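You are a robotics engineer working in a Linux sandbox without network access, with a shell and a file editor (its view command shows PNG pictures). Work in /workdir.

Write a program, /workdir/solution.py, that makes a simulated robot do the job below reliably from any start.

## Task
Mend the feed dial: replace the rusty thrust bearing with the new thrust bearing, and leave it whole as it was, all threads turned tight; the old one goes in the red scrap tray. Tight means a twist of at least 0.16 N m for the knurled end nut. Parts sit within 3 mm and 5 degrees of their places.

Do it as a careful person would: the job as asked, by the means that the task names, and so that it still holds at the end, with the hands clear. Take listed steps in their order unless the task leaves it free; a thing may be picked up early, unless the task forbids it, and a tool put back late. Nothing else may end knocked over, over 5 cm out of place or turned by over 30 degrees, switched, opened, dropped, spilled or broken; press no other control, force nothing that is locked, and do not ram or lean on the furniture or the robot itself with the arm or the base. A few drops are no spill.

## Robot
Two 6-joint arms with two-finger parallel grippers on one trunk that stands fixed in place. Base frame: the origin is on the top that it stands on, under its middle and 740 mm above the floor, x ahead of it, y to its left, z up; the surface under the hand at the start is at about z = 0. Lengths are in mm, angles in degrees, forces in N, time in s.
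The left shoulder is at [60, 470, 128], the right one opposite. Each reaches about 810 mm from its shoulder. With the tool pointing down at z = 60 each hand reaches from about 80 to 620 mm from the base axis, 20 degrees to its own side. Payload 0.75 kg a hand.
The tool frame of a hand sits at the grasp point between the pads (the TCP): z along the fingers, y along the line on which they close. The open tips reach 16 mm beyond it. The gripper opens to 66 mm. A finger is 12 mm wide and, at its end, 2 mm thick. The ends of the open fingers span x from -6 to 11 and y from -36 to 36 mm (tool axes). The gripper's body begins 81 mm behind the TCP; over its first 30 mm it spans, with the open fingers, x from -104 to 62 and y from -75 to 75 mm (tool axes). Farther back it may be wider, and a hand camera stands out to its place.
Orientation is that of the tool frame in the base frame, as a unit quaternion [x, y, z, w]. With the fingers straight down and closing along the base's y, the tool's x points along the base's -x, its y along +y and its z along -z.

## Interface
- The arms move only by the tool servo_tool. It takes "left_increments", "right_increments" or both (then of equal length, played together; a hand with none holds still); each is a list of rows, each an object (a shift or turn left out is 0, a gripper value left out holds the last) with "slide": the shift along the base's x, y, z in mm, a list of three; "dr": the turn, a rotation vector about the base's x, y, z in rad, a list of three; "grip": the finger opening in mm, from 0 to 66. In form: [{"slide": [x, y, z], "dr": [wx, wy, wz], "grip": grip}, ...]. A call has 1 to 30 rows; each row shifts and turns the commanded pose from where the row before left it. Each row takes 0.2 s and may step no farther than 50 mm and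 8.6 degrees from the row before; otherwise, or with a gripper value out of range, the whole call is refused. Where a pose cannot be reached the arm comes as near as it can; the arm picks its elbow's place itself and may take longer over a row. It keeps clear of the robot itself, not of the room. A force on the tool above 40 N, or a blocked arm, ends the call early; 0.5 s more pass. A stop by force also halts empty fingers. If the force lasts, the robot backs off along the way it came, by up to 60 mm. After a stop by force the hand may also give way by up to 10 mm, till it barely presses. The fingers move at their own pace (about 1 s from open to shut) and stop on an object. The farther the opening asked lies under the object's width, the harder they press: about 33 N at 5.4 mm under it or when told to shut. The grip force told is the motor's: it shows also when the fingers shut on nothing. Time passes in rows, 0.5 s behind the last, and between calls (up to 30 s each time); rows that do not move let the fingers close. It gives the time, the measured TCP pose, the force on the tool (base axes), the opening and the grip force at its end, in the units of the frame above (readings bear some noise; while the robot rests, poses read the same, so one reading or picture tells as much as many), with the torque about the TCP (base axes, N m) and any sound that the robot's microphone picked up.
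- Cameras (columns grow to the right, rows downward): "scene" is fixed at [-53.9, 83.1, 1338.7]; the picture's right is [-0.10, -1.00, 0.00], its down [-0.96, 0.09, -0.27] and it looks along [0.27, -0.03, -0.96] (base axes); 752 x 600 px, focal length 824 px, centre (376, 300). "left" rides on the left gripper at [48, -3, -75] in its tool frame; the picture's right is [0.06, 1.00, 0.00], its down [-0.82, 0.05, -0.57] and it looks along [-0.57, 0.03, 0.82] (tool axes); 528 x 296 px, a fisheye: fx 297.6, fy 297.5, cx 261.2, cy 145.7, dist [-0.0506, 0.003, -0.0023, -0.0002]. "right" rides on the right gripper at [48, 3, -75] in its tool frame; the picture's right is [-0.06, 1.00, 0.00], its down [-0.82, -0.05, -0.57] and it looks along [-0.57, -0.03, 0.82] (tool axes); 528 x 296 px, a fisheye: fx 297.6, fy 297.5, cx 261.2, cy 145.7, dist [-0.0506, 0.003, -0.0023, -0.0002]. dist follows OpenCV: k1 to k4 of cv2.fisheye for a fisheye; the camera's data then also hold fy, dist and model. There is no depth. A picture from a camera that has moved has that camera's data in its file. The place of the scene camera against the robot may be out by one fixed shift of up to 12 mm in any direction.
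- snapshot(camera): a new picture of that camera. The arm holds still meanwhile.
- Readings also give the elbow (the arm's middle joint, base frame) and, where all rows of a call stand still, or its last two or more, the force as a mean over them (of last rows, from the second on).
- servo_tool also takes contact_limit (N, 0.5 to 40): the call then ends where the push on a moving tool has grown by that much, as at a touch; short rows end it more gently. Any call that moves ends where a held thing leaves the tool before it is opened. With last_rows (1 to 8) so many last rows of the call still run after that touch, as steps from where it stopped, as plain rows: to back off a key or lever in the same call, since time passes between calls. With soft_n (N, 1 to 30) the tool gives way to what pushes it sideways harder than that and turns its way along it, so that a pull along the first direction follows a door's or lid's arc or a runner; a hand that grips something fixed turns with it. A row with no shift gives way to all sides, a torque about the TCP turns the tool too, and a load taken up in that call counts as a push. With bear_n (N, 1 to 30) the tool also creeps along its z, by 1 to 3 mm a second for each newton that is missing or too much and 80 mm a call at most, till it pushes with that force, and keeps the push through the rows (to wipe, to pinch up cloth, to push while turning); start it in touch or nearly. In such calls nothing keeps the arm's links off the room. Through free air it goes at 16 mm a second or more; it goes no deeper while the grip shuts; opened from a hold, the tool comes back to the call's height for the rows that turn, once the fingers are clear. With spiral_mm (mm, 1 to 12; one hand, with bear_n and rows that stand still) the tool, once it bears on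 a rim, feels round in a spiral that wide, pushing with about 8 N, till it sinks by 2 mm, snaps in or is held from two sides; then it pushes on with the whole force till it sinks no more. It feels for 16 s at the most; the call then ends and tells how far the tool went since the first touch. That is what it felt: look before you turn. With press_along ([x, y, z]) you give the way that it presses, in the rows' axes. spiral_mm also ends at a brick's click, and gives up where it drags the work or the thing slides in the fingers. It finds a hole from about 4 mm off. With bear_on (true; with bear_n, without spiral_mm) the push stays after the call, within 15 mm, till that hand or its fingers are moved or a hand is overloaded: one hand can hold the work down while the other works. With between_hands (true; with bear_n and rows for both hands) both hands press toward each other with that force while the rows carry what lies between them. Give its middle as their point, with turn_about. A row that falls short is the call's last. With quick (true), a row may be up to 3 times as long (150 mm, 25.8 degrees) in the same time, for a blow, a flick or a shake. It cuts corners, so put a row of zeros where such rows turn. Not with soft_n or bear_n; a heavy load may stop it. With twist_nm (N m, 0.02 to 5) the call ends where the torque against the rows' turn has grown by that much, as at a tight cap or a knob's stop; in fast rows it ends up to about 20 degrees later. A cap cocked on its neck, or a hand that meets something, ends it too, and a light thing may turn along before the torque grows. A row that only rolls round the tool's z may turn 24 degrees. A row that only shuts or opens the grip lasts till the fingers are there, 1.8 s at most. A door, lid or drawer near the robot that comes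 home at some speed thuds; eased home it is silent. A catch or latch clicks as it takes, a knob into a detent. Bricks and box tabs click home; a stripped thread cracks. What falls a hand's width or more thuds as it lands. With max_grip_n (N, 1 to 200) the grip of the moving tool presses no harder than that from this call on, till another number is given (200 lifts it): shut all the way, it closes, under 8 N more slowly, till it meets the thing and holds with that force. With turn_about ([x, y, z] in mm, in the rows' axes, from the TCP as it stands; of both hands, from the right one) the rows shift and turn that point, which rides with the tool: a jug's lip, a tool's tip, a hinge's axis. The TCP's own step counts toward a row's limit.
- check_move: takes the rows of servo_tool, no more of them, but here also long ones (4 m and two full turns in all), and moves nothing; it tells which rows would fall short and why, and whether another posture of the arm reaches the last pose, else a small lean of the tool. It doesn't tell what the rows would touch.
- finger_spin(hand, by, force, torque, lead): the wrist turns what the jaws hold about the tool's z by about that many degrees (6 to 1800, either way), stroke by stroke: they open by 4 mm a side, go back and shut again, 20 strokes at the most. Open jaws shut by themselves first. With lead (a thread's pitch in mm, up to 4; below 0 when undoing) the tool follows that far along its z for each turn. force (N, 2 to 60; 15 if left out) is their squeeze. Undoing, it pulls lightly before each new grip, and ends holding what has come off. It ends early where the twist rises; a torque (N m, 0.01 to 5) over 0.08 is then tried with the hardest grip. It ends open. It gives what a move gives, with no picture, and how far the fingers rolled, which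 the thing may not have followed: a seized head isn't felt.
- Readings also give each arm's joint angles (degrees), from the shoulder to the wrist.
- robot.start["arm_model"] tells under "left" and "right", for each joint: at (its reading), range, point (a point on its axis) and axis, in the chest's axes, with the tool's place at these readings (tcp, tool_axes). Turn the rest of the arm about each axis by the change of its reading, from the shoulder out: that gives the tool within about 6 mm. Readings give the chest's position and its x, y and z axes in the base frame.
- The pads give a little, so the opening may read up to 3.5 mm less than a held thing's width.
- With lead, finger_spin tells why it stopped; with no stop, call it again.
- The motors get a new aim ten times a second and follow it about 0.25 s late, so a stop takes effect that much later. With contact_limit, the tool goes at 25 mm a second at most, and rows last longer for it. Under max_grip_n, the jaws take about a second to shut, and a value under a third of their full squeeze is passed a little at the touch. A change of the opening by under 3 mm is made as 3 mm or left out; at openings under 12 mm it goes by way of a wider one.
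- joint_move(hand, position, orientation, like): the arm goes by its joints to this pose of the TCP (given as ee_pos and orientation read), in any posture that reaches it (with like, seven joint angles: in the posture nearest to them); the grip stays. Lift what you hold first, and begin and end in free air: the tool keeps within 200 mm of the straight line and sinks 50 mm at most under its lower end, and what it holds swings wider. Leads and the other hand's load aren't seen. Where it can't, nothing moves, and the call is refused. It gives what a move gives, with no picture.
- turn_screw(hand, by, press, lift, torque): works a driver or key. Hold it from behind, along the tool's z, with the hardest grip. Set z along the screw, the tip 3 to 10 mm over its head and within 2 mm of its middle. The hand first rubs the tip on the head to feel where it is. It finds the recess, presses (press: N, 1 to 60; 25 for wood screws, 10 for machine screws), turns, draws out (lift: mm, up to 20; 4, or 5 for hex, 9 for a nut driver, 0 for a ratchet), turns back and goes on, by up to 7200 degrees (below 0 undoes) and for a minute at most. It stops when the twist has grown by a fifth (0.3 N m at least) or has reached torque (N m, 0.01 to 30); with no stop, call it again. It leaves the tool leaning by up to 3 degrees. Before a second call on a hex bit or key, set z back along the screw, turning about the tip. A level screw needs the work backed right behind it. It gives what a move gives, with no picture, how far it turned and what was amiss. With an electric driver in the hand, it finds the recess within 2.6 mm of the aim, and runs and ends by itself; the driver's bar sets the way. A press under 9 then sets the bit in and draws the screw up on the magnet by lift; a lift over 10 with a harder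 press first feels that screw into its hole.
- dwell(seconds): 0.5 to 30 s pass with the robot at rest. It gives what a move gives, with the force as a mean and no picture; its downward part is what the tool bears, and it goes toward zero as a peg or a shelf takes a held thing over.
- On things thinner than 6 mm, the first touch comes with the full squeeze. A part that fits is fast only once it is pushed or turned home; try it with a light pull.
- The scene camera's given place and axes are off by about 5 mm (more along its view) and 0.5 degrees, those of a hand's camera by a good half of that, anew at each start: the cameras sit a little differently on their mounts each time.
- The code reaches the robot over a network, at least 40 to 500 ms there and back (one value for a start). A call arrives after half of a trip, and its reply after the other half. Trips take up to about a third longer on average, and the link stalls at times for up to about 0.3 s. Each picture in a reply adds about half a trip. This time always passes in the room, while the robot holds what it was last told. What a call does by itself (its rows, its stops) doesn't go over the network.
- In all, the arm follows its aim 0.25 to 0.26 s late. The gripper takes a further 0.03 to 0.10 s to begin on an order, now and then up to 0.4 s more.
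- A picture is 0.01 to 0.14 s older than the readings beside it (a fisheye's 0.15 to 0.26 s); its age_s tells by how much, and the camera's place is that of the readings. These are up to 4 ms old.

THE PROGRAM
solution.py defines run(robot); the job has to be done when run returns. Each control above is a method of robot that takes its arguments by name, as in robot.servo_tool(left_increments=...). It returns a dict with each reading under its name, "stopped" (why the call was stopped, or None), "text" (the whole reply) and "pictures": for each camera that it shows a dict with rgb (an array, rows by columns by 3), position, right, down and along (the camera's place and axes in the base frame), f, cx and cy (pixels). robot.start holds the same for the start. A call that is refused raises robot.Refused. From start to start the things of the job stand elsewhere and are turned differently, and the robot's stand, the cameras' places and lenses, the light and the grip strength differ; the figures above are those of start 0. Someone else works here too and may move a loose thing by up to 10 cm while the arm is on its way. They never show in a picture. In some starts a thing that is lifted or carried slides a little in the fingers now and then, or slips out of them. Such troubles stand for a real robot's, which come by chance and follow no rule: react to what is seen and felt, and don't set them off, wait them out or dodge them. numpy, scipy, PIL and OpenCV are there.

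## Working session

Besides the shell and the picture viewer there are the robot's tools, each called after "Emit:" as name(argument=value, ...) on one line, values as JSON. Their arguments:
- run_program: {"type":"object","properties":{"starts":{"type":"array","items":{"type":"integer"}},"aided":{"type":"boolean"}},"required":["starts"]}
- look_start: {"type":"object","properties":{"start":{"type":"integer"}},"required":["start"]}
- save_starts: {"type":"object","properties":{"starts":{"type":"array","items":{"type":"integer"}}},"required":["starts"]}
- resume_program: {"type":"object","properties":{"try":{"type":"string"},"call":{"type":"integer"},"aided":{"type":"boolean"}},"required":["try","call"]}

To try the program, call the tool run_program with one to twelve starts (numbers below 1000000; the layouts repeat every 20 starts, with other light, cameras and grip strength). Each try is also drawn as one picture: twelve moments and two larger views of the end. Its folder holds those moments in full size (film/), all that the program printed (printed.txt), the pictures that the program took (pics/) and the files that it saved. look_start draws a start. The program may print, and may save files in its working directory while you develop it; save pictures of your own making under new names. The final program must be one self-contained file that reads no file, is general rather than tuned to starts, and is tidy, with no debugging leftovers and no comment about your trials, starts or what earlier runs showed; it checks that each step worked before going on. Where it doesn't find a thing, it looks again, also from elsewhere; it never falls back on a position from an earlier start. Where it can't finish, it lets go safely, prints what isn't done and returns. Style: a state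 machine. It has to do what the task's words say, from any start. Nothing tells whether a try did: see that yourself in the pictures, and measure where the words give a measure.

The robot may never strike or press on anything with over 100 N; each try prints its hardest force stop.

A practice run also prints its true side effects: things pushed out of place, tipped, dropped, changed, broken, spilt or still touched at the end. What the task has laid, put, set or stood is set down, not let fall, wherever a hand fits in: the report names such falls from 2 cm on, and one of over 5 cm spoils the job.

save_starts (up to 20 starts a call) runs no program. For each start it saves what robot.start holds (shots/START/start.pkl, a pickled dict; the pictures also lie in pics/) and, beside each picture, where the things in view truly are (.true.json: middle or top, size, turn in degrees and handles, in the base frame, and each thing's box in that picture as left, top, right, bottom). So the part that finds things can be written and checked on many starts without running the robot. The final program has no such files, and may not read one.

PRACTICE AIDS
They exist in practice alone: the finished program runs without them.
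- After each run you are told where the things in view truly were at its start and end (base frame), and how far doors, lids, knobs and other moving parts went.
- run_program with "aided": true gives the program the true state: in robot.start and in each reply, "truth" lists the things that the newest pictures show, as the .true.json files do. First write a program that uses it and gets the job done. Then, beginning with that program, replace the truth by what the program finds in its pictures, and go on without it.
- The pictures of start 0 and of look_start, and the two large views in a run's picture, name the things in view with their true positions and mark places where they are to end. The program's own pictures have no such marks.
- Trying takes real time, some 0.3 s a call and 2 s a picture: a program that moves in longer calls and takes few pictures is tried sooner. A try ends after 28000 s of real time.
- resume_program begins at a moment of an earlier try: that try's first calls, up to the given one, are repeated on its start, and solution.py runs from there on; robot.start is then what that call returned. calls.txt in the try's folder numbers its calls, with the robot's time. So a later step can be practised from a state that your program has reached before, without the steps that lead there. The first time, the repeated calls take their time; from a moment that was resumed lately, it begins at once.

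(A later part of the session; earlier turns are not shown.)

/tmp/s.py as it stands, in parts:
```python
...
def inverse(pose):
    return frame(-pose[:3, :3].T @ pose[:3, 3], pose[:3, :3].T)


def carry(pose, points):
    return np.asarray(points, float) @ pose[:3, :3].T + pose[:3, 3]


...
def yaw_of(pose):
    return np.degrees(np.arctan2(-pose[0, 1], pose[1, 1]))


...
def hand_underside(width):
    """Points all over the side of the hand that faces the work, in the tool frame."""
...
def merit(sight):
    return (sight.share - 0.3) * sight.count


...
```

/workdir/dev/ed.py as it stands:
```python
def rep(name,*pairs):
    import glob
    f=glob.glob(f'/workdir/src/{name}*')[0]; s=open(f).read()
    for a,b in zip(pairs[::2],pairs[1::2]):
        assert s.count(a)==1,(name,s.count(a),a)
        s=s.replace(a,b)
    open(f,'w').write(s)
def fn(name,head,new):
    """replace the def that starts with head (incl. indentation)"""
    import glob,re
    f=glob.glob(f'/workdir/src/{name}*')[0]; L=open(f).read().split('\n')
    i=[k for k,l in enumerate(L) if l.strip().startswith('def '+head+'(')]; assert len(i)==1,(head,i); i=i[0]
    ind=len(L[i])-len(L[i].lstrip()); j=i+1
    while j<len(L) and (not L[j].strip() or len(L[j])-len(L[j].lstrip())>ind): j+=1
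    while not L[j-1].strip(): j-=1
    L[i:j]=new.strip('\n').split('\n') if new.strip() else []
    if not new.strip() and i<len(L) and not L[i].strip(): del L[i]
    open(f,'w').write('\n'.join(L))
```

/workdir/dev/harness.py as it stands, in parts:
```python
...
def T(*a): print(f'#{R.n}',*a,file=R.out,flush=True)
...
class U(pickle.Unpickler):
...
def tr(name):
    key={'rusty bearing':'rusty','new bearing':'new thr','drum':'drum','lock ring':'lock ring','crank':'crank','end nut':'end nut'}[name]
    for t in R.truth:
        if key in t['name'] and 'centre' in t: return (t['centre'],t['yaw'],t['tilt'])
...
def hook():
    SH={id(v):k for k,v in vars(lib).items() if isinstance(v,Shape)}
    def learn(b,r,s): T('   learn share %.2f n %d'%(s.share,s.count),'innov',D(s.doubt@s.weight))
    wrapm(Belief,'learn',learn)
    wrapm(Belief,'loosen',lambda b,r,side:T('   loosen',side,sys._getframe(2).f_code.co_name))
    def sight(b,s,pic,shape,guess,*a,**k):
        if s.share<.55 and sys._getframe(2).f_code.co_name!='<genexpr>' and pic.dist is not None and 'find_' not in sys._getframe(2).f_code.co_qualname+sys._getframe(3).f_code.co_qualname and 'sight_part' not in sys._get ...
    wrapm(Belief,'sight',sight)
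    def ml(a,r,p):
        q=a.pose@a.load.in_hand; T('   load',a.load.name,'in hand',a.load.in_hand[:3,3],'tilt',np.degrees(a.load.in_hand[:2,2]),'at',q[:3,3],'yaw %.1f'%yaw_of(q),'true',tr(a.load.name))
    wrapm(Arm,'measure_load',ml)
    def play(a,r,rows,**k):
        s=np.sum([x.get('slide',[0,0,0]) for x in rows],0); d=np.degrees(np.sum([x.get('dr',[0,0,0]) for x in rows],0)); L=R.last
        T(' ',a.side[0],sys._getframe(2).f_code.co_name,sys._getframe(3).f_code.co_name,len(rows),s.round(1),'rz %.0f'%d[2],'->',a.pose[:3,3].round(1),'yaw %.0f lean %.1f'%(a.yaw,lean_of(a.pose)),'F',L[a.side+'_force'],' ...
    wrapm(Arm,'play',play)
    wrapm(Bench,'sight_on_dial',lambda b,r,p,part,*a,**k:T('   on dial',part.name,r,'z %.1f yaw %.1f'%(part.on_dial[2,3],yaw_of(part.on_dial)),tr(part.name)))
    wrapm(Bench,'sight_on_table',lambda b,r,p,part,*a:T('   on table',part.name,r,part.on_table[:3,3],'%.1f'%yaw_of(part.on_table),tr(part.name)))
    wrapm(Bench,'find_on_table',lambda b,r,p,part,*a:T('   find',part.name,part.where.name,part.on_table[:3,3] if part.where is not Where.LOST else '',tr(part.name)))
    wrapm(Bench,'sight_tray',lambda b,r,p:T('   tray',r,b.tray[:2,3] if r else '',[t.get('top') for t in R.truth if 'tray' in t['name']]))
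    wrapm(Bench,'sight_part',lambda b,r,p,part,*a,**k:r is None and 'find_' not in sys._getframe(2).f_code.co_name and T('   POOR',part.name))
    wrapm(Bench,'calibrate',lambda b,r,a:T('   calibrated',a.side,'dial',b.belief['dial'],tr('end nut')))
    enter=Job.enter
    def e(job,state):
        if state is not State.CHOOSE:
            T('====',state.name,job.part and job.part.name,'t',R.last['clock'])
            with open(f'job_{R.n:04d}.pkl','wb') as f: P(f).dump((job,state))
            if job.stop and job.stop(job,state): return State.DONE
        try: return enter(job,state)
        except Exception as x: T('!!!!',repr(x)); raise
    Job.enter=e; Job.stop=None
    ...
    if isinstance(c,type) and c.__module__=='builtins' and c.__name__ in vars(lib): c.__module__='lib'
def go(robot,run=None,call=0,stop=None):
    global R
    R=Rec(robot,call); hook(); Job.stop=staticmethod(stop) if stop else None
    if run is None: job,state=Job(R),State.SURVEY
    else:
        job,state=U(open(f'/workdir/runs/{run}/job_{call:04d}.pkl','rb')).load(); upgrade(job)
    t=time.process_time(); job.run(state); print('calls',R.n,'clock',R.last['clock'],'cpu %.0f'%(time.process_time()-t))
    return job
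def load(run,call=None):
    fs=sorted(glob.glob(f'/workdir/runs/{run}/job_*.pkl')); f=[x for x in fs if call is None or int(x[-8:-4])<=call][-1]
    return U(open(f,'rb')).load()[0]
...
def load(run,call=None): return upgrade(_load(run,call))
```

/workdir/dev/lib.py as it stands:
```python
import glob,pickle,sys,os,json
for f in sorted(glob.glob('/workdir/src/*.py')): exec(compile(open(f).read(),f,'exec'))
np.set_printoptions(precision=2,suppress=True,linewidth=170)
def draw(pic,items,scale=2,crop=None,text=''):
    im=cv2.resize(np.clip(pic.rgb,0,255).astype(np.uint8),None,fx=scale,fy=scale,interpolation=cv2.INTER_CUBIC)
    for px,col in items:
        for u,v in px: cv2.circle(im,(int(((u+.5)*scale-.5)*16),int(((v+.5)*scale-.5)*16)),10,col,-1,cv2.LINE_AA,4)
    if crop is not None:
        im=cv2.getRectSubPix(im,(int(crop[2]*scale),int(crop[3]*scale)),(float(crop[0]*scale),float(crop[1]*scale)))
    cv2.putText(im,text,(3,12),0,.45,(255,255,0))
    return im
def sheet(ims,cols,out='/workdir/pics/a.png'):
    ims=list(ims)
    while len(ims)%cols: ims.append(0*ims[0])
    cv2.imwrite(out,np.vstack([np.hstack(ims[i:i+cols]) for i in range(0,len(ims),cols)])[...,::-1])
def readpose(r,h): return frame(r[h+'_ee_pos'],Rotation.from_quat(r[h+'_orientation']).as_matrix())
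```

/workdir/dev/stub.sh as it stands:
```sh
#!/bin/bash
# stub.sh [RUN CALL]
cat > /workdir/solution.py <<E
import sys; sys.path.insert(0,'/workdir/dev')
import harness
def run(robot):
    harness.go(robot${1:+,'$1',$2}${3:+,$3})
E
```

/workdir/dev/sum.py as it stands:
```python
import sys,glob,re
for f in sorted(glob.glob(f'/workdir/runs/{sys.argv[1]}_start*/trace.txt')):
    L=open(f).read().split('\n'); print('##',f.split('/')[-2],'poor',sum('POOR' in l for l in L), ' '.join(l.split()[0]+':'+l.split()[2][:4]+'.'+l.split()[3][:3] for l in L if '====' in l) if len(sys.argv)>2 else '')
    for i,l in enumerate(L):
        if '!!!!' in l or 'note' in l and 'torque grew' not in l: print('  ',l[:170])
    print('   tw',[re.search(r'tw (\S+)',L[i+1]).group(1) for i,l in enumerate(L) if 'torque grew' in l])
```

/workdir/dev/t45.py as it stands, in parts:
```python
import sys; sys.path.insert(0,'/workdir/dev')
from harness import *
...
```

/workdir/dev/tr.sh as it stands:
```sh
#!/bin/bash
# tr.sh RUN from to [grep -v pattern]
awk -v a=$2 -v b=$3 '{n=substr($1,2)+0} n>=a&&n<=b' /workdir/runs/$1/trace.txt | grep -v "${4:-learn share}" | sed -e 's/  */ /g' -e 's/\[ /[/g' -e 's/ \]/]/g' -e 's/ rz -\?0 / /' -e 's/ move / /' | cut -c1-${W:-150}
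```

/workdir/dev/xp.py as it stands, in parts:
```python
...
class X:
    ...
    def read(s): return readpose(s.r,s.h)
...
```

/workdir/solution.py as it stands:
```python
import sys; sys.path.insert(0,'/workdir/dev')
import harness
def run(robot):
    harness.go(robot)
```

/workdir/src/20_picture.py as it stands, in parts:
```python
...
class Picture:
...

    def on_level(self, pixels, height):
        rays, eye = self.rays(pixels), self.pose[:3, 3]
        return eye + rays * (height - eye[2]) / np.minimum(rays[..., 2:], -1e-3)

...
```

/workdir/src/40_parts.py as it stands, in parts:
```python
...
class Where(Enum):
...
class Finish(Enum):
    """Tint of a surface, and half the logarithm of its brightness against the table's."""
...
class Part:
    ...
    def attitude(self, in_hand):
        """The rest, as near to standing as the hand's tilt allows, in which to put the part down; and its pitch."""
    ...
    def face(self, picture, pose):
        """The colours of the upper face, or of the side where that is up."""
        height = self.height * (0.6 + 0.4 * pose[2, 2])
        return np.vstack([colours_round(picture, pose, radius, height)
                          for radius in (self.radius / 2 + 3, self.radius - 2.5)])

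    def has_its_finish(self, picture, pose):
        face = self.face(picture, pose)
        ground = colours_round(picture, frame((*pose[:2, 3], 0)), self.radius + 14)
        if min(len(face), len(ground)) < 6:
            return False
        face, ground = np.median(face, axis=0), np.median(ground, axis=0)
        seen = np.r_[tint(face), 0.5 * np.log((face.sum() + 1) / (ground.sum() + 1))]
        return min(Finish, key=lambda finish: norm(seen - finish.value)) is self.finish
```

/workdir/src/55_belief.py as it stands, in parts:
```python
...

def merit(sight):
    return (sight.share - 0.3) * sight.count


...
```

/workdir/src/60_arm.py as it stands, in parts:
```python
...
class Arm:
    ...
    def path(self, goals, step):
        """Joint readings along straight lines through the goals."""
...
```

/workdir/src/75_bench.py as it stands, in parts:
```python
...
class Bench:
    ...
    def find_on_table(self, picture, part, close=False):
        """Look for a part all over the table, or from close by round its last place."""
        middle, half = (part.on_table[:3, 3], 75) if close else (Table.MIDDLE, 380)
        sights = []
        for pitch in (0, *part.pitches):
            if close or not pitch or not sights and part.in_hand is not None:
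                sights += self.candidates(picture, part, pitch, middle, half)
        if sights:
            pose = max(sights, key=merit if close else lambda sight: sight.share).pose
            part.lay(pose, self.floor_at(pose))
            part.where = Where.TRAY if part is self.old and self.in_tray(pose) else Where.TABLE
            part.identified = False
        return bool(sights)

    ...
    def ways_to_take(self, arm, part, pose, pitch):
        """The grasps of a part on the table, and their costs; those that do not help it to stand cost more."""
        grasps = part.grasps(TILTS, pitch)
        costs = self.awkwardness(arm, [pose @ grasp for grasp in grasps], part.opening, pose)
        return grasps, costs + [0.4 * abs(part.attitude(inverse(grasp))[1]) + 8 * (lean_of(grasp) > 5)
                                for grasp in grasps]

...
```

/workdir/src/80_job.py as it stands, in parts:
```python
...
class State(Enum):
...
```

View /workdir/pics/a.png

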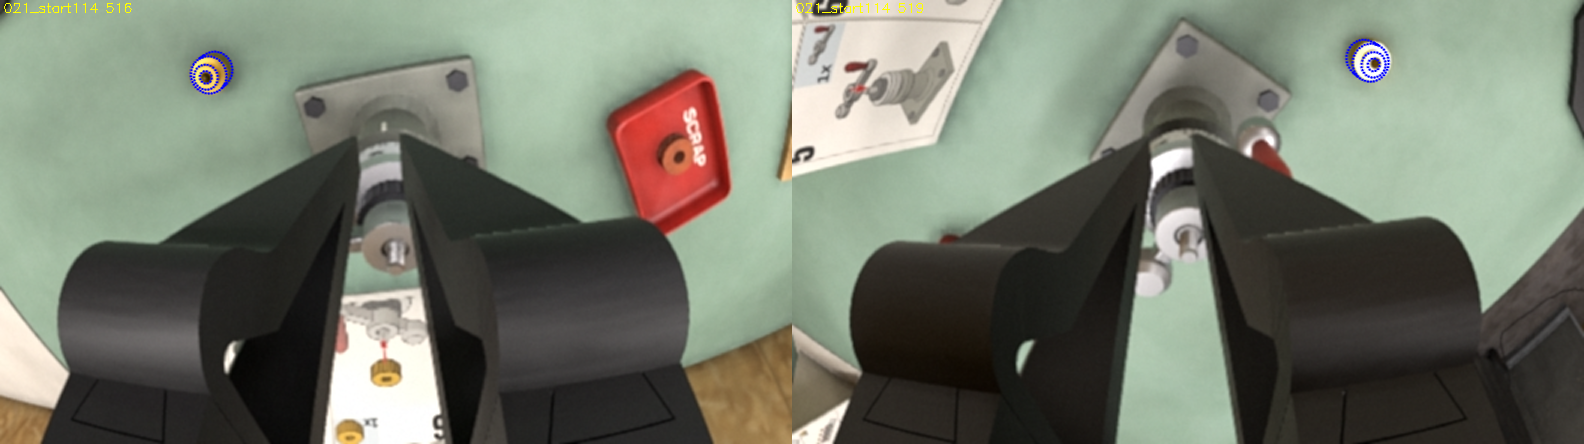

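```bash
cd /workdir; cat > /tmp/e.py <<'E'
import sys; sys.path.insert(0,'/workdir/dev')
from ed import *
rep('55','''def merit(sight):
    return (sight.share - 0.3) * sight.count''','''def merit(sight, chance=0.3):
    """How many edge points agree with the picture, beyond the share that may do so by chance."""
    return (sight.share - chance) * sight.count''')
rep('75',"key=merit if close else lambda sight: sight.share)","key=lambda sight: merit(sight, 0.5) if close else sight.share)")
rep('40','''        seen = np.r_[''','''        if face.min() > 235:  # glare, as only bright metal gives it
            return self.finish in (Finish.STEEL, Finish.BRASS)
        seen = np.r_[''')
fn('20','on_level','')
E
python /tmp/e.py; grep -n "on_level" -r src dev/*.py | head; python dev/sum.py 022 x | grep -A4 106; W=150 dev/tr.sh 022_start106 105 135
```

```text
dev/fallback.py:142:    def on_level(self, pixels, height):
dev/t32.py:8:        q=p.on_level(px+off[:,None]*n,z)[:,:2]; k=p.shows(px)&(con>4)
dev/t6.py:6:    im=p.rgb.copy(); ys,xs=np.mgrid[:600,:752]; w=p.on_level(np.dstack([xs,ys]),0)
## 022_start106 poor 0 #0:SURV.Non #14:SEAR.Non #17:UNSC.end #123:PARK.end #124:RECO.end #124:SEAR.end #127:INSP.cra #137:PULL.cra #160:PARK.cra #170:PULL.loc #189:PARK.loc #200:PULL.dru #224:PARK.dru #235:PULL.rus #258:PARK.rus #268:PICK.rus #292:SCRA.rus #303:PICK.new #319:PARK.new #330:PICK.new #343:PUT_.new #380:PICK.dru #394:PUT_.dru #431:PICK.loc #446:PUT_.loc #478:PICK.cra #490:PUT_.cra #518:PICK.end #531:PUT_.end #555:TIGH.end #655:INSP.end #665:TIGH.end #698:INSP.end #708:TIGH.end #741:INSP.end #751:TIGH.end #786:INSP.end #796:TIGH.end #828:INSP.end #838:TIGH.end #872:INSP.end #882:TIGH.end #917:INSP.end #927:TIGH.end #965:INSP.end #975:TIGH.end #1009:INSP.end #1019:TIGH.end #1047:INSP.end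 #1057:TIGH.end #1057:GIVE.end
   #124    note stopped in row 9 (right hand): the held thing left the tool; the commanded pose is now the measured one ['heard: thud', 'stopped in row 9 (right hand): the h
   #124 !!!! Setback('the end nut has slipped out of the fingers')
   tw ['0.32', '0.28', '0.28', '0.18', '0.27', '0.30', '0.15', '0.26', '0.27', '0.25', '0.29', '0.26', '0.27', '0.30', '0.26', '0.23', '0.31', '0.23', '0.27', '0.28']
## 022_start107 poor 0 #0:SURV.Non #14:SEAR.Non #17:UNSC.end #122:PARK.end #132:PULL.cra #155:PARK.cra #166:PULL.loc #187:PARK.loc #199:PULL.dru #226:PARK.dru #238:PULL.rus #266:PARK.rus #276:PICK.rus #310:SCRA.rus #321:PICK.new #335:PUT_.new #373:PICK.dru #385:PUT_.dru #422:PICK.loc #434:PUT_.loc #466:PICK.cra #480:PUT_.cra #511:PICK.end #523:PUT_.end #548:TIGH.end #646:INSP.end #656:FINI.end
#105 r roll take_nut 13 [0 0 0] rz -300 -> [376.4 -81.3 182.] yaw -99 lean 0.3 F [-0.8, -1.2, -3.7] tw -0.00 w 36.3 
#106 on dial end nut True z 140.9 yaw -0.0 ([370.0, -80.0, 150.0], -85.0, 0)
#107 r settle 2 [1.3 -0.3 -21.3] -> [378.1 -80.8 173.6] yaw -99 lean 0.7 F [1.0, 1.9, 5.7] tw 0.01 w 36.3 
#108 r settle 2 [-0.3 -0.5 -7.8] -> [377.9 -82.2 164.4] yaw -99 lean 0.3 F [2.1, 3.0, 4.8] tw -0.01 w 36.3 
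#109 r grip take_nut 1 [0 0 0] -> [377.8 -82.2 163.] yaw -99 lean 0.3 F [4.5, 6.5, 7.9] tw -0.04 w 26.4 
#110 r roll turn_nut 3 [0 0 0] rz 30 -> [378.6 -82.2 163.2] yaw -70 lean 0.3 F [-9.3, -11.1, -10.3] tw 0.05 w 26.4 {'twist_nm': 0.22, 'bear_n': 3, 'pr
#111 r roll turn_nut 10 [0 0 0] rz 135 -> [378.8 -79.6 163.5] yaw 66 lean 0.4 F [4.8, 7.1, -0.5] tw 0.01 w 26.4 {'twist_nm': 0.22, 'bear_n': 3, 'press
#112 r roll turn_nut 10 [0 0 0] rz 135 -> [377. -81.3 164.2] yaw -159 lean 1.1 F [-11.1, -11.4, -19.0] tw 0.07 w 26.4 {'twist_nm': 0.22, 'bear_n': 3, 
#113 r grip take_nut 1 [0 0 0] -> [376.7 -81.2 164.2] yaw -159 lean 1.1 F [-0.2, -1.1, -0.5] tw 0.03 w 36.5 
#114 r creep 3 [0.1 0.2 10.9] -> [377. -81.4 181.1] yaw -159 lean 1.0 F [-7.1, -6.9, -4.5] tw 0.06 w 36.5 
#115 r roll take_nut 13 [0 0 0] rz -300 -> [378.2 -82.4 182.7] yaw -99 lean 0.8 F [-1.6, -2.6, -3.0] tw -0.00 w 36.5 
#116 on dial end nut True z 142.1 yaw -0.0 ([370.0, -80.0, 151.0], -145.0, 0)
#117 r settle 2 [-1. 0.4 -9.8] -> [378.2 -81. 166.9] yaw -99 lean 0.1 F [14.1, 17.0, 4.8] tw 0.01 w 36.5 
#118 r settle 2 [-0.4 -0.3 -1.4] -> [378.1 -81.1 165.9] yaw -99 lean 0.1 F [14.1, 17.1, 4.8] tw -0.02 w 36.5 
#119 r grip take_nut 1 [0 0 0] -> [378. -81.1 165.9] yaw -99 lean 0.0 F [2.9, 3.6, 0.1] tw -0.03 w 26.2 
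#120 r roll turn_nut 3 [0 0 0] rz 30 -> [378.2 -81. 166.1] yaw -70 lean 0.1 F [-8.8, -10.0, -19.7] tw 0.06 w 26.2 {'twist_nm': 0.22, 'bear_n': 3, 'pre
#121 r roll turn_nut 10 [0 0 0] rz 135 -> [376.4 -81.9 176.4] yaw 65 lean 0.3 F [0.7, 1.2, -5.7] tw -0.00 w 26.2 {'twist_nm': 0.22, 'bear_n': 3, 'pres
#122 r grip seize 1 [0 0 0] -> [376.3 -81.7 177.2] yaw 66 lean 0.2 F [-1.0, -0.5, -6.5] tw 0.04 w 26.2 
#123 r creep 1 [0.1 0.2 4.7] -> [376.6 -81.6 181.9] yaw 66 lean 0.3 F [-0.4, -0.1, -7.3] tw 0.02 w 26.2 
#123 ==== PARK end nut t 193.5
#124 note stopped in row 9 (right hand): the held thing left the tool; the commanded pose is now the measured one ['heard: thud', 'stopped in row 9 (r
#124 !!!! Setback('the end nut has slipped out of the fingers')
#124 ==== RECOVER end nut t 197.0
#124 ==== SEARCH end nut t 197.0
#125 r travel 13 [-55.2 -252.8 104.8] rz -82 -> [228.8 -429.2 323.] yaw 40 lean 0.7 F [0.1, 0.7, -7.1] tw 0.01 w 0.0 
#126 r travel 1 [5.6 1. -9.2] -> [231.8 -428.8 319.6] yaw 40 lean 0.3 F [1.2, 1.0, 6.0] tw 0.06 w 0.0 
#127 find end nut TABLE [240.32 -217.33 0.] None
#127 ==== INSPECT crank t 201.1
#128 r travel 12 [107.7 273.9 -109.] rz 21 -> [336.3 -157.3 205.3] yaw 61 lean 1.0 F [-7.1, -9.6, -4.7] tw 0.02 w 0.0 
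#129 r travel 1 [-0.7 0.5 13.9] -> [337.4 -153.9 209.4] yaw 61 lean 0.2 F [2.8, 3.2, -3.2] tw -0.04 w 0.0 
#130 r grip dial_views 1 [0 0 0] -> [337.5 -154. 209.6] yaw 61 lean 0.4 F [0.6, 0.9, 0.7] tw -0.02 w 65.9 
#131 on dial crank True z 116.0 yaw -0.1 None
#132 r travel 10 [-34.2 78.7 -11.5] rz -65 -> [302.5 -74.3 209.7] yaw -4 lean 3.0 F [-8.4, -13.4, -7.0] tw -0.06 w 65.9 
#133 r travel 1 [-0.3 -2.4 7.9] -> [303.7 -73.8 211.1] yaw -4 lean 0.5 F [9.4, 16.2, 5.8] tw 0.06 w 65.9 
#134 on dial crank True z 116.0 yaw 0.1 None
#135 r travel 20 [118. -52.6 -9.3] rz 135 -> [421.9 -128.8 206.6] yaw 131 lean 4.2 F [-15.1, -13.3, -9.2] tw 0.01 w 65.9 
```

```bash
cd /workdir; dev/stub.sh 022_start106 124 "stop=lambda j,s:s.name in ('PULL_OFF',)"; cat solution.py
```

```text
import sys; sys.path.insert(0,'/workdir/dev')
import harness
def run(robot):
    harness.go(robot,'022_start106',124,stop=lambda j,s:s.name in ('PULL_OFF',))
```

Emit:
resume_program(try="022_start106", call=124, aided=true)

```text
start 106: the program crashed; ended at 209 s after 7 calls; force stops 0; side effects: none; picture: runs/024_start106/film.png
truly, at the start (base frame, mm): new thrust bearing middle [375.0, 41.0, 6.0], turned 158.0 degrees; graduated drum middle [370.0, -80.0, 93.0], turned -90.0 degrees; black lock ring middle [370.0, -80.0, 110.0], turned -90.0 degrees; ball crank middle [370.0, -86.0, 143.0], turned -90.0 degrees; knurled end nut middle [370.0, -80.0, 144.0], turned -90.0 degrees; red scrap tray top [214.0, 96.0, 4.0], turned -159.0 degrees; red scrap tray middle [214.0, 96.0, 13.0], turned 21.0 degrees; blue twist drill middle [300.0, 341.0, 30.0], turned -90.0 degrees; feed dial leaflet middle [626.0, -190.0, 133.0], turned -100.0 degrees; bronze reducing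 sleeve middle [438.0, 341.0, 30.0], turned -90.0 degrees; red bar stop middle [309.0, 397.0, 30.0], turned -90.0 degrees
truly, at the end (base frame, mm): 
Traceback (most recent call last):
  File "solution.py", line 4, in run
    harness.go(robot,'022_start106',124,stop=lambda j,s:s.name in ('PULL_OFF',))
    ~~~~~~~~~~^^^^^^^^^^^^^^^^^^^^^^^^^^^^^^^^^^^^^^^^^^^^^^^^^^^^^^^^^^^^^^^^^^
  File "/workdir/dev/harness.py", line 72, in go
    t=time.process_time(); job.run(state); print('calls',R.n,'clock',R.last['clock'],'cpu %.0f'%(time.process_time()-t))
                           ~~~~~~~^^^^^^^
  File "/workdir/src/80_job.py", line 41, in run
    state = self.enter(state)
  File "/workdir/dev/harness.py", line 61, in e
    try: return enter(job,state)
                ~~~~~^^^^^^^^^^^
  File "/workdir/src/80_job.py", line 50, in enter
    return getattr(self, state.name.lower())()
           ~~~~~~~~~~~~~~~~~~~~~~~~~~~~~~~~~^^
  File "/workdir/src/80_job.py", line 306, in identify
    if bench.find_on_table(picture, part, close=True):
       ~~~~~~~~~~~~~~~~~~~^^^^^^^^^^^^^^^^^^^^^^^^^^^
  File "/workdir/dev/harness.py", line 32, in g
    r=f(self,*a,**k); after(self,r,*a,**k); return r
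                      ~~~~~^^^^^^^^^^^^^^^
TypeError: hook.<locals>.<lambda>() got an unexpected keyword argument 'close'
```

```bash
cd /workdir; python - <<'E'
s=open('dev/harness.py').read()
s=s.replace("""lambda b,r,p,part,*a:T('   find',part.name,part.where.name,part.on_table[:3,3] if part.where is not Where.LOST else '',tr(part.name)))""","""lambda b,r,p,part,*a,**k:T('   find',part.name,r,k,part.where.name,'pitch',part.pitch,part.on_table[:3,3],'%.0f'%yaw_of(part.on_table),tr(part.name)))""")
s=s.replace("""T('   on table',part.name,r,part.on_table[:3,3]""","""T('   on table',part.name,r,'pitch',part.pitch,part.on_table[:3,3]""")
s=s.replace("""'find_' not in sys._getframe(2).f_code.co_name and T(""","""'find_' not in sys._getframe(2).f_code.co_name and 'candidates' not in sys._getframe(2).f_code.co_name and T(""")
open('dev/harness.py','w').write(s)
E
cat solution.py
```

```text
import sys; sys.path.insert(0,'/workdir/dev')
import harness
def run(robot):
    harness.go(robot,'022_start106',124,stop=lambda j,s:s.name in ('PULL_OFF',))
```

Emit:
resume_program(try="022_start106", call=124, aided=true)

```text
start 106: the program ran to its end; ended at 239 s after 19 calls; force stops 0; side effects: none; picture: runs/025_start106/film.png
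truly, at the start (base frame, mm): new thrust bearing middle [375.0, 41.0, 6.0], turned 158.0 degrees; graduated drum middle [370.0, -80.0, 93.0], turned -90.0 degrees; black lock ring middle [370.0, -80.0, 110.0], turned -90.0 degrees; ball crank middle [370.0, -86.0, 143.0], turned -90.0 degrees; knurled end nut middle [370.0, -80.0, 144.0], turned -90.0 degrees; red scrap tray top [214.0, 96.0, 4.0], turned -159.0 degrees; red scrap tray middle [214.0, 96.0, 13.0], turned 21.0 degrees; blue twist drill middle [300.0, 341.0, 30.0], turned -90.0 degrees; feed dial leaflet middle [626.0, -190.0, 133.0], turned -100.0 degrees; bronze reducing sleeve middle [438.0, 341.0, 30.0], turned -90.0 degrees; red bar stop middle [309.0, 397.0, 30.0], turned -90.0 degrees
truly, at the end (base frame, mm): 
calls 143 clock 239.2 cpu 17
```

```bash
cd /workdir; W=170 dev/tr.sh 025_start106 124 150; cat > solution.py <<'E'
import sys; sys.path.insert(0,'/workdir/dev')
import harness
from harness import *
def run(robot):
    Job.amiss=lambda j:False
    Job.due=lambda j:j.bench.nut
    harness.go(robot,'025_start106',133,stop=lambda j,s:s.name in ('TIGHTEN',) or j.bench.nut in j.bench.stack)
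E
ls runs/025_start106
```

```text
#124 ==== SEARCH end nut t 197.0
#125 r travel 13 [-55.2 -252.8 104.8] rz -82 -> [228.9 -428.3 322.8] yaw 40 lean 1.1 F [0.0, 0.3, -6.1] tw -0.08 w 0.0 
#126 r travel 1 [4.5 -0.1 -8.9] -> [232.3 -430.5 319.7] yaw 40 lean 0.7 F [0.1, -0.5, 3.0] tw 0.07 w 0.0 
#127 find end nut True {} TABLE pitch 0 [240.31 -217.33 0.] -140 None
#127 ==== IDENTIFY end nut t 201.1
#128 r travel 8 [-13.5 166.7 -114.8] rz 20 -> [215.2 -260.6 206.7] yaw 60 lean 0.1 F [1.0, 0.5, 5.6] tw -0.00 w 0.0 
#129 r travel 7 [0.3 0.1 -122.3] -> [214.2 -261.6 84.7] yaw 60 lean 0.1 F [0.0, 2.2, 5.3] tw 0.06 w 0.0 
#130 r grip look_from 1 [0 0 0] -> [213.9 -262.6 82.9] yaw 60 lean 0.2 F [1.3, 2.0, 2.5] tw -0.04 w 65.9 
#131 find end nut True {'close': True} TABLE pitch 180 [238.96 -218.56 18.] -140 None
#132 r travel 11 [-21.4 27.3 124.9] rz -40 -> [193.4 -237.1 203.1] yaw 20 lean 0.6 F [-2.9, -6.0, -5.8] tw -0.02 w 65.9 
#133 r travel 6 [-1.4 1.6 -121.] -> [192.8 -233. 89.2] yaw 20 lean 0.3 F [1.4, 1.9, 3.9] tw -0.03 w 65.9 
#134 find end nut True {'close': True} TABLE pitch 180 [230.05 -222.77 18.] -140 None
#134 ==== INSPECT crank t 216.7
#135 r travel 10 [143.2 78.7 122.8] rz 41 -> [334.1 -155.8 203.9] yaw 61 lean 0.7 F [-7.5, -9.0, -5.3] tw 0.01 w 65.9 
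#136 r travel 1 [1.6 1.5 6.1] -> [336.4 -153.9 210.4] yaw 61 lean 0.2 F [-8.9, -9.8, -5.9] tw 0.01 w 65.9 
#137 loosen right sight_dial
#137 on dial crank True z 116.0 yaw -0.1 None
#138 r travel 10 [-33.7 78.1 -1.8] rz -65 -> [304.7 -72.8 209.] yaw -4 lean 1.2 F [-8.6, -13.1, -6.5] tw -0.04 w 65.9 
#139 r travel 1 [-2.6 -4. 8.7] -> [302.9 -73. 210.9] yaw -4 lean 0.3 F [9.5, 16.8, 5.4] tw -0.01 w 65.9 
#140 on dial crank True z 116.0 yaw 0.1 None
#141 r travel 20 [117.9 -53.1 -9.8] rz 135 -> [420.9 -131.3 208.8] yaw 131 lean 4.2 F [-11.4, -10.6, -5.6] tw -0.05 w 65.9 
#142 r travel 1 [-2.1 0.7 9.4] -> [422.6 -128.6 210.] yaw 131 lean 0.1 F [16.2, 14.9, 7.6] tw -0.05 w 65.9 
#143 on dial crank True z 116.0 yaw 0.7 None
#143 calibrated right dial [378.23 -80.09 -0.] None
#143 ==== PULL_OFF crank t 239.2
calls.txt
film
film.png
job_0124.pkl
job_0127.pkl
job_0134.pkl
job_0143.pkl
pics
printed.txt
solution.py
trace.txt
```

```bash
cd /workdir; cat > solution.py <<'E'
import sys; sys.path.insert(0,'/workdir/dev')
import harness
from harness import *
def run(robot):
    Job.amiss=lambda j:False
    Job.due=lambda j:j.bench.nut
    harness.go(robot,'025_start106',143,stop=lambda j,s:s.name in ('TIGHTEN',) or j.bench.nut in j.bench.stack)
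E
python - <<'E'
s=open('/workdir/dev/harness.py').read()
s=s.replace("def go(robot,run=None,call=0,stop=None):","def go(robot,run=None,call=0,stop=None,first=None):")
s=s.replace("    t=time.process_time(); job.run(state)","    if first: state=first(job) or State.CHOOSE\n    t=time.process_time(); job.run(state)")
open('/workdir/dev/harness.py','w').write(s)
E
sed -i 's/143,stop/143,first=lambda j:None,stop/' solution.py
```

```text
(no output)
```

Emit:
resume_program(try="025_start106", call=143, aided=true)

```text
start 106: the program ran to its end; ended at 999 s after 304 calls; force stops 0; side effects: none; picture: runs/026_start106/film.png
truly, at the start (base frame, mm): new thrust bearing middle [375.0, 41.0, 6.0], turned 158.0 degrees; graduated drum middle [370.0, -80.0, 93.0], turned -90.0 degrees; black lock ring middle [370.0, -80.0, 110.0], turned -90.0 degrees; ball crank middle [370.0, -86.0, 143.0], turned -90.0 degrees; knurled end nut middle [370.0, -80.0, 144.0], turned -90.0 degrees; red scrap tray top [214.0, 96.0, 4.0], turned -159.0 degrees; red scrap tray middle [214.0, 96.0, 13.0], turned 21.0 degrees; blue twist drill middle [300.0, 341.0, 30.0], turned -90.0 degrees; feed dial leaflet middle [626.0, -190.0, 133.0], turned -100.0 degrees; bronze reducing sleeve middle [438.0, 341.0, 30.0], turned -90.0 degrees; red bar stop middle [309.0, 397.0, 30.0], turned -90.0 degrees
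truly, at the end (base frame, mm): 
Not done: the new bearing is not on the spindle; the end nut is not on the spindle; the rusty bearing is not in the tray; the nut is not known to be tight
calls 447 clock 998.7 cpu 613
```

```bash
cd /workdir; W=190 dev/tr.sh 026_start106 143 215
```

```text
#143 ==== PICK_UP end nut t 239.3
#144 r grip pick_up 1 [0 0 0] -> [422.6 -129. 208.8] yaw 131 lean 0.2 F [17.8, 16.1, 7.7] tw -0.03 w 43.0 
#145 r travel 12 [-191.3 -95. -1.4] rz -75 -> [230.2 -221.4 217.7] yaw 56 lean 2.4 F [6.5, 7.5, 2.7] tw -0.00 w 43.0 
#146 r travel 8 [0.1 -0.9 -156.8] rz -1 -> [226. -223.4 66.] yaw 55 lean 0.9 F [-0.4, 1.4, 5.3] tw -0.02 w 43.0 
#147 on table end nut True pitch 180 [236.65 -218.93 18.] -139.7 None
#148 r creep 6 [17. 10. -13.1] -> [235.9 -222.5 50.6] yaw 55 lean 0.7 F [-6.4, -7.1, 0.2] tw -0.01 w 43.0 
#149 r creep 3 [-1.3 1.8 -12.7] -> [239.3 -217.2 41.2] yaw 55 lean 0.0 F [1.3, -0.1, 4.9] tw -0.08 w 43.0 
#150 r creep 1 [-1.1 0.4 5.7] -> [238.2 -216.8 40.2] yaw 55 lean 0.2 F [5.8, 7.5, -2.5] tw -0.09 w 43.0 
#151 r settle 2 [-0.9 -1.1 -0.1] -> [237.3 -218.1 40.6] yaw 55 lean 0.2 F [6.5, 8.2, -2.6] tw -0.10 w 43.0 
#152 on table end nut True pitch 180 [236.82 -218.72 18.] -139.7 None
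#153 r creep 4 [-0.7 -0.9 -22.1] -> [235.8 -219. 26.3] yaw 55 lean 0.2 F [2.5, 0.7, 5.3] tw -0.02 w 43.0 
#154 r creep 3 [1.5 0.9 -8.4] -> [236.8 -217.3 17.2] yaw 55 lean 0.2 F [0.5, 1.8, 5.1] tw 0.03 w 43.0 
#155 on table end nut True pitch -180 [236.91 -218.6 18.] -139.7 None
#156 r grip seize 1 [0 0 0] -> [238.5 -219.6 17.1] yaw 55 lean 0.2 F [-0.4, -1.5, 4.1] tw -0.01 w 26.7 
#157 r pick_up 4 [2.3 3.3 39.5] -> [236.6 -219.6 46.8] yaw 55 lean 0.3 F [0.8, -0.3, -8.6] tw -0.11 w 26.7 
#157 ==== PARK end nut t 258.2
#158 r travel 26 [31.8 56.2 150.7] rz 145 -> [271.2 -159.6 200.] yaw -160 lean 4.1 F [-5.9, -9.2, -6.1] tw -0.02 w 26.2 
#159 r travel 7 [-3.3 -5.8 -126.1] -> [268.8 -163.7 80.] yaw -160 lean 0.4 F [1.0, 0.9, 4.7] tw -0.00 w 26.2 
#160 load end nut in hand [0.29 -0.03 0.23] tilt [2.65 -0.14] at [268.85 -163.85 79.07] yaw 5.7 true ([267.0, -161.0, 70.0], -24.0, 179)
#161 r set_down 4 [-0.9 -0.1 -35.9] -> [267.1 -165.1 44.2] yaw -160 lean 2.5 F [0.0, 1.0, 4.2] tw -0.04 w 26.2 
#162 r creep 2 [-0. 0. -8.1] -> [267.8 -164.3 36.6] yaw -160 lean 2.5 F [0.8, 1.3, 3.9] tw -0.03 w 26.2 
#163 r creep 2 [-0. -0. -8.1] -> [267.9 -164.3 28.5] yaw -160 lean 2.7 F [0.7, 2.4, 4.2] tw -0.08 w 26.2 
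#164 r creep 2 [-0. -0. -8.1] -> [268.1 -163.8 20.1] yaw -160 lean 2.7 F [2.0, 3.1, 4.6] tw -0.02 w 26.2 
#165 r creep 1 [-0. -0. -1.6] -> [267.9 -163.8 19.7] yaw -160 lean 2.5 F [1.6, 5.2, 10.1] tw -0.04 w 26.2 
#166 r creep 1 [-0. -0. -3.] -> [267.8 -163.7 19.3] yaw -160 lean 2.4 F [1.6, 3.0, 14.6] tw -0.08 w 26.2 
#167 r grip release 2 [-0.3 0.1 3.9] -> [267.6 -164.1 19.3] yaw -160 lean 2.5 F [-1.2, -0.5, 2.2] tw 0.02 w 37.1 
#168 r set_down 5 [1.9 2.7 56.1] -> [265.1 -166.1 63.6] yaw -160 lean 3.0 F [-0.7, -0.1, -7.7] tw 0.03 w 37.1 
#168 ==== IDENTIFY end nut t 305.8
#169 r travel 27 [-36.9 -32.1 139.7] rz -159 -> [235.8 -190. 208.4] yaw 40 lean 3.5 F [7.0, 10.2, 1.5] tw -0.03 w 37.1 
#170 r travel 7 [-7.3 -6.1 -131.7] rz -1 -> [225.5 -199.5 84.1] yaw 40 lean 0.8 F [1.7, 0.4, 5.9] tw -0.03 w 37.1 
#171 r grip look_from 1 [0 0 0] -> [225. -199.2 83.6] yaw 40 lean 0.7 F [-2.8, -2.5, -0.5] tw 0.03 w 65.9 
#172 find end nut True {'close': True} TABLE pitch -180 [269.95 -162.4 18.] 5 None
#173 r travel 14 [53.3 -14.2 124.9] rz 60 -> [275.8 -215.4 203.4] yaw 100 lean 0.5 F [-6.2, -6.9, -4.5] tw 0.02 w 65.9 
#174 r travel 6 [-0.2 -0.1 -121.5] -> [277.4 -214.9 87.2] yaw 100 lean 0.0 F [1.2, 1.9, 3.8] tw -0.00 w 65.9 
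#175 find end nut True {'close': True} TABLE pitch -180 [266.93 -161.46 18.] 5 None
#175 ==== PICK_UP end nut t 323.9
#176 r grip pick_up 1 [0 0 0] -> [277.3 -215. 85.4] yaw 100 lean 0.1 F [1.5, 3.2, 3.3] tw -0.01 w 43.0 
#177 r travel 6 [-11. 54.3 122.8] rz 10 -> [265.3 -160. 204.3] yaw 110 lean 0.3 F [-6.8, -9.2, -5.1] tw 0.02 w 43.0 
#178 r travel 7 [0.8 -1.6 -139.4] -> [268. -161. 71.5] yaw 111 lean 0.5 F [1.1, 1.6, 4.0] tw 0.05 w 43.0 
#179 on table end nut True pitch -180 [267.75 -163.86 18.] 5.1 None
#180 r creep 4 [0. -2. -15.1] -> [267.7 -162.1 56.7] yaw 110 lean 0.2 F [0.9, 1.5, 5.1] tw -0.00 w 43.0 
#181 r creep 4 [-0.2 -1. -15.1] -> [267.1 -162.6 40.9] yaw 110 lean 0.2 F [2.7, 2.1, 5.4] tw 0.01 w 43.0 
#182 on table end nut True pitch 180 [267.68 -163.26 18.] 5.1 None
#183 r creep 4 [0.2 0.6 -15.1] -> [266.8 -163.4 26.2] yaw 110 lean 0.2 F [0.9, 1.0, 5.9] tw -0.01 w 43.0 
#184 r creep 3 [0.6 0.9 -8.3] -> [268.3 -161.7 17.9] yaw 110 lean 0.2 F [1.4, 1.3, 5.6] tw -0.02 w 43.0 
#185 r settle 2 [0.7 1.3 8.5] -> [268.1 -162. 17.8] yaw 110 lean 0.5 F [7.3, 10.7, -3.7] tw -0.02 w 43.0 
#186 on table end nut True pitch 180 [267.74 -163.21 18.] 5.1 None
#187 r grip seize 1 [0 0 0] -> [267.8 -162. 17.6] yaw 110 lean 0.5 F [4.2, 6.1, 0.0] tw -0.03 w 26.4 
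#188 r pick_up 3 [1.2 1.8 32.5] -> [266.6 -164.3 45.1] yaw 110 lean 0.5 F [0.3, 0.0, -7.9] tw -0.03 w 26.4 
#188 ==== PARK end nut t 341.8
#189 r travel 8 [7.7 -15.8 158.3] rz 10 -> [280. -172.5 206.9] yaw 120 lean 1.2 F [7.6, 9.8, 1.5] tw 0.03 w 26.4 
#190 r travel 7 [-4.3 -7.4 -138.] -> [274.7 -182. 78.9] yaw 120 lean 0.5 F [1.9, 1.3, 3.4] tw -0.00 w 26.4 
#191 load end nut in hand [0.92 -0.08 -0.63] tilt [0.33 0.35] at [275.17 -182.49 78.87] yaw 15.1 true ([273.0, -180.0, 70.0], -15.0, 180)
#192 r set_down 4 [0.9 2.4 -36.] -> [275.9 -181. 43.5] yaw 120 lean 0.3 F [0.8, 0.6, 4.2] tw -0.07 w 26.4 
#193 r creep 2 [-0. -0. -8.1] -> [275.9 -180.9 35.3] yaw 120 lean 0.3 F [1.3, 1.1, 3.5] tw -0.04 w 26.4 
#194 r creep 2 [-0. -0. -8.1] -> [275.9 -181.2 27.7] yaw 120 lean 0.3 F [1.6, 0.7, 4.1] tw -0.01 w 26.4 
#195 r creep 3 [-0. 0. -8.1] -> [275.5 -181.3 19.3] yaw 120 lean 0.4 F [1.0, 1.5, 4.1] tw 0.01 w 26.4 
#196 r creep 1 [-0. 0.1 -1.7] -> [275.7 -181.4 17.7] yaw 120 lean 0.4 F [1.4, 2.5, 8.4] tw -0.02 w 26.4 
#197 r grip release 1 [0 0 0] -> [275.5 -181.6 17.7] yaw 120 lean 0.3 F [-2.5, -3.6, 0.4] tw 0.01 w 37.4 
#198 r set_down 5 [2.1 2.8 55.9] -> [274.2 -181.5 59.7] yaw 120 lean 0.3 F [-0.4, 0.1, -7.2] tw -0.00 w 37.4 
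#198 ==== IDENTIFY end nut t 385.8
#199 r travel 14 [-24.6 -46. 143.8] rz -60 -> [254.2 -220.2 209.1] yaw 60 lean 1.8 F [8.0, 7.9, 2.6] tw -0.03 w 37.4 
#200 r travel 7 [-4.2 -6. -131.9] -> [248.7 -230.3 84.5] yaw 60 lean 0.8 F [0.4, 0.3, 4.5] tw -0.03 w 37.4 
#201 r grip look_from 1 [0 0 0] -> [248.6 -230.5 84.] yaw 60 lean 0.9 F [-1.4, -2.1, -0.6] tw -0.02 w 65.9 
#202 find end nut True {'close': True} TABLE pitch -180 [277.42 -180.27 18.] 15 ([274.0, -179.0, 9.0], -16.0, 180)
#203 r travel 11 [-20.1 32.1 124.4] rz -40 -> [227.3 -200. 203.] yaw 20 lean 0.3 F [-2.9, -6.5, -2.8] tw -0.05 w 65.9 
#204 r travel 6 [-0.2 -1.6 -121.1] -> [227.1 -198.6 87.6] yaw 20 lean 0.3 F [0.5, 2.1, 3.9] tw 0.01 w 65.9 
#205 find end nut True {'close': True} TABLE pitch -180 [277.82 -181.87 18.] 15 ([274.0, -179.0, 9.0], -16.0, 180)
#205 ==== PICK_UP end nut t 400.4
#206 r grip pick_up 1 [0 0 0] -> [226.3 -199.4 84.8] yaw 20 lean 0.4 F [2.4, 4.4, 3.0] tw 0.04 w 43.0 
#207 r travel 19 [51.5 18.2 123.5] rz 100 -> [278.4 -182. 205.2] yaw 120 lean 0.6 F [-6.3, -8.0, -4.7] tw 0.02 w 43.0 
#208 r travel 7 [-1.6 -0.3 -140.4] -> [276.1 -181.6 70.4] yaw 120 lean 0.1 F [1.9, 1.4, 4.7] tw 0.05 w 43.0 
#209 on table end nut True pitch -180 [276.46 -182.55 18.] 15.0 ([274.0, -179.0, 9.0], -16.0, 180)
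#210 r creep 4 [-0.3 -0.2 -15.1] -> [276.7 -181. 55.6] yaw 120 lean 0.1 F [1.3, 1.8, 5.0] tw 0.03 w 43.0 
#211 r creep 4 [-0.6 -0.9 -15.1] -> [275.8 -182.4 41.] yaw 120 lean 0.2 F [1.4, 2.5, 3.6] tw 0.04 w 43.0 
#212 r creep 1 [2.2 3.1 1.1] -> [275.4 -182.7 38.8] yaw 120 lean 0.2 F [-6.4, -7.9, 0.7] tw -0.06 w 43.0 
#213 r settle 2 [0.5 0.7 1.] -> [276.1 -182. 38.8] yaw 120 lean 0.2 F [-5.7, -7.5, 0.1] tw -0.04 w 43.0 
#214 on table end nut True pitch 180 [276.21 -181.93 18.] 15.0 ([274.0, -179.0, 9.0], -16.0, 180)
#215 r creep 4 [-2.2 -2.1 -17.2] -> [276.5 -181. 25.6] yaw 120 lean 0.2 F [1.0, 1.3, 4.1] tw -0.02 w 43.0 
```

View /workdir/runs/026_start106/film.png

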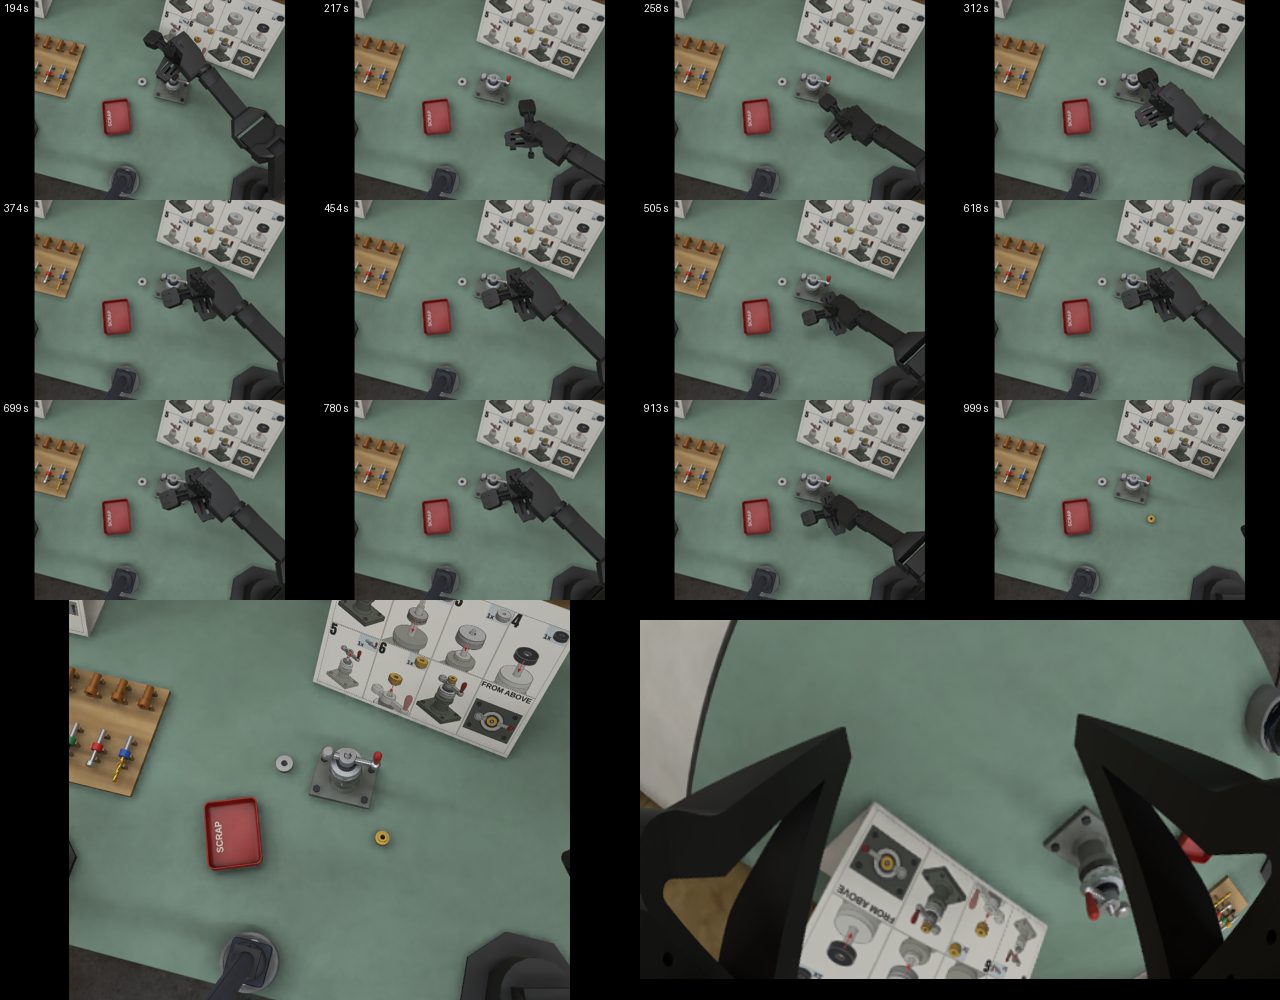

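```bash
cd /workdir; cat > dev/t46.py <<'E'
import sys; sys.path.insert(0,'/workdir/dev')
from harness import *
import time
job=load('026_start106',int(sys.argv[1])); b=job.bench; part=b.nut; arm=job.worker
print(part.on_table,part.pitch)
t=time.time()
g,c=b.ways_to_take(arm,part,part.on_table,part.pitch); print(time.time()-t)
np.set_printoptions(precision=0)
print(c.reshape(len(TILTS),-1))
print(np.array([part.attitude(inverse(x))[1] for x in g]).reshape(len(TILTS),-1))
for i in range(len(TILTS)):
    p=part.on_table@g[i*24+4]; print(TILTS[i],p[:3,3],p[:3,2].round(2).tolist(),carry(p,hand_underside(43))[:,2].min())
E
python dev/t46.py 143
```

```text
[[   0.76    0.65   -0.    230.05]
 [   0.65   -0.76   -0.   -222.77]
 [  -0.      0.     -1.     18.  ]
 [   0.      0.      0.      1.  ]] 180
0.9880633354187012
[[ inf  inf  inf  82.  82.  81.  81.  81.  81.  81.  81.  80.  80.  80.  80.  80.  81.  81.  81.  81.  81.  82.  86.  82.]
 [ inf  inf  inf 110. 110. 110. 109. 109. 109. 109. 109. 109. 108. 108. 108. 109. 109. 109. 109. 109. 109. 110. 110. 110.]
 [ inf  inf  inf  85.  85.  84.  84.  84.  84.  84.  84.  83.  83.  83.  83.  83.  83.  84.  84.  84.  84.  84.  84.  85.]
 [ 74.  inf  74.  74.  74.  73.  73.  73.  73.  73.  73.  72.  72.  72.  72.  72.  72.  73.  73.  73.  73.  73.  73.  74.]
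 [ 85.  inf  85.  85.  84.  84.  84.  84.  84.  84.  83.  83.  83.  83.  83.  83.  83.  84.  84.  84.  84.  84.  84.  85.]
 [110.  inf 110. 110. 110. 110. 109. 109. 109. 109. 109. 109. 108. 108. 108. 109. 109. 109. 109. 109. 109. 110. 110. 110.]
 [ 78.  inf  78.  78.  78.  78.  78.  77.  77.  77.  87.  95.  92.  94.  87.  77.  77.  77.  77.  77.  78.  78.  78.  78.]]
[[  90   90   90   90   90   90   90   90   90   90   90   90   90   90   90   90   90   90   90   90   90   90   90   90]
 [ 180  180  180  180  180  180  180  180  180  180  180  180  180  180  180  180  180  180  180  180  180  180  180  180]
 [ 180  180  180  180  180  180  180  180  180  180  180  180  180  180  180  180  180  180  180  180  180  180  180  180]
 [ 180  180  180  180  180  180  180  180  180  180  180  180  180  180  180  180  180  180  180  180  180  180  180  180]
 [ 180  180  180  180  180  180  180  180  180  180  180  180  180  180  180  180  180  180  180  180  180  180  180  180]
 [ 180  180  180  180  180  180  180  180 -180 -180 -180 -180 -180 -180 -180 -180 -180  180  180  180  180  180  180  180]
 [  90   90   90   90   90   90   90   90   90   90   90   90   90   90   90   90   90   90   90   90   90   90   90   90]]
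-46 [ 229. -216.   16.] [0.13, -0.71, -0.69] -1.3471967851922724
-20 [ 230. -220.   18.] [0.06, -0.34, -0.94] -0.10070075666026668
-10 [ 230. -222.   18.] [0.03, -0.17, -0.98] 0.8408866027248543
0 [ 230. -224.   18.] [0.0, 0.0, -1.0] 2.0
10 [ 231. -225.   18.] [-0.03, 0.17, -0.98] 0.7366976961246969
20 [ 231. -227.   17.] [-0.06, 0.34, -0.94] -0.30591284265566543
34 [ 231. -229.   16.] [-0.1, 0.55, -0.83] -1.335930082402074
```

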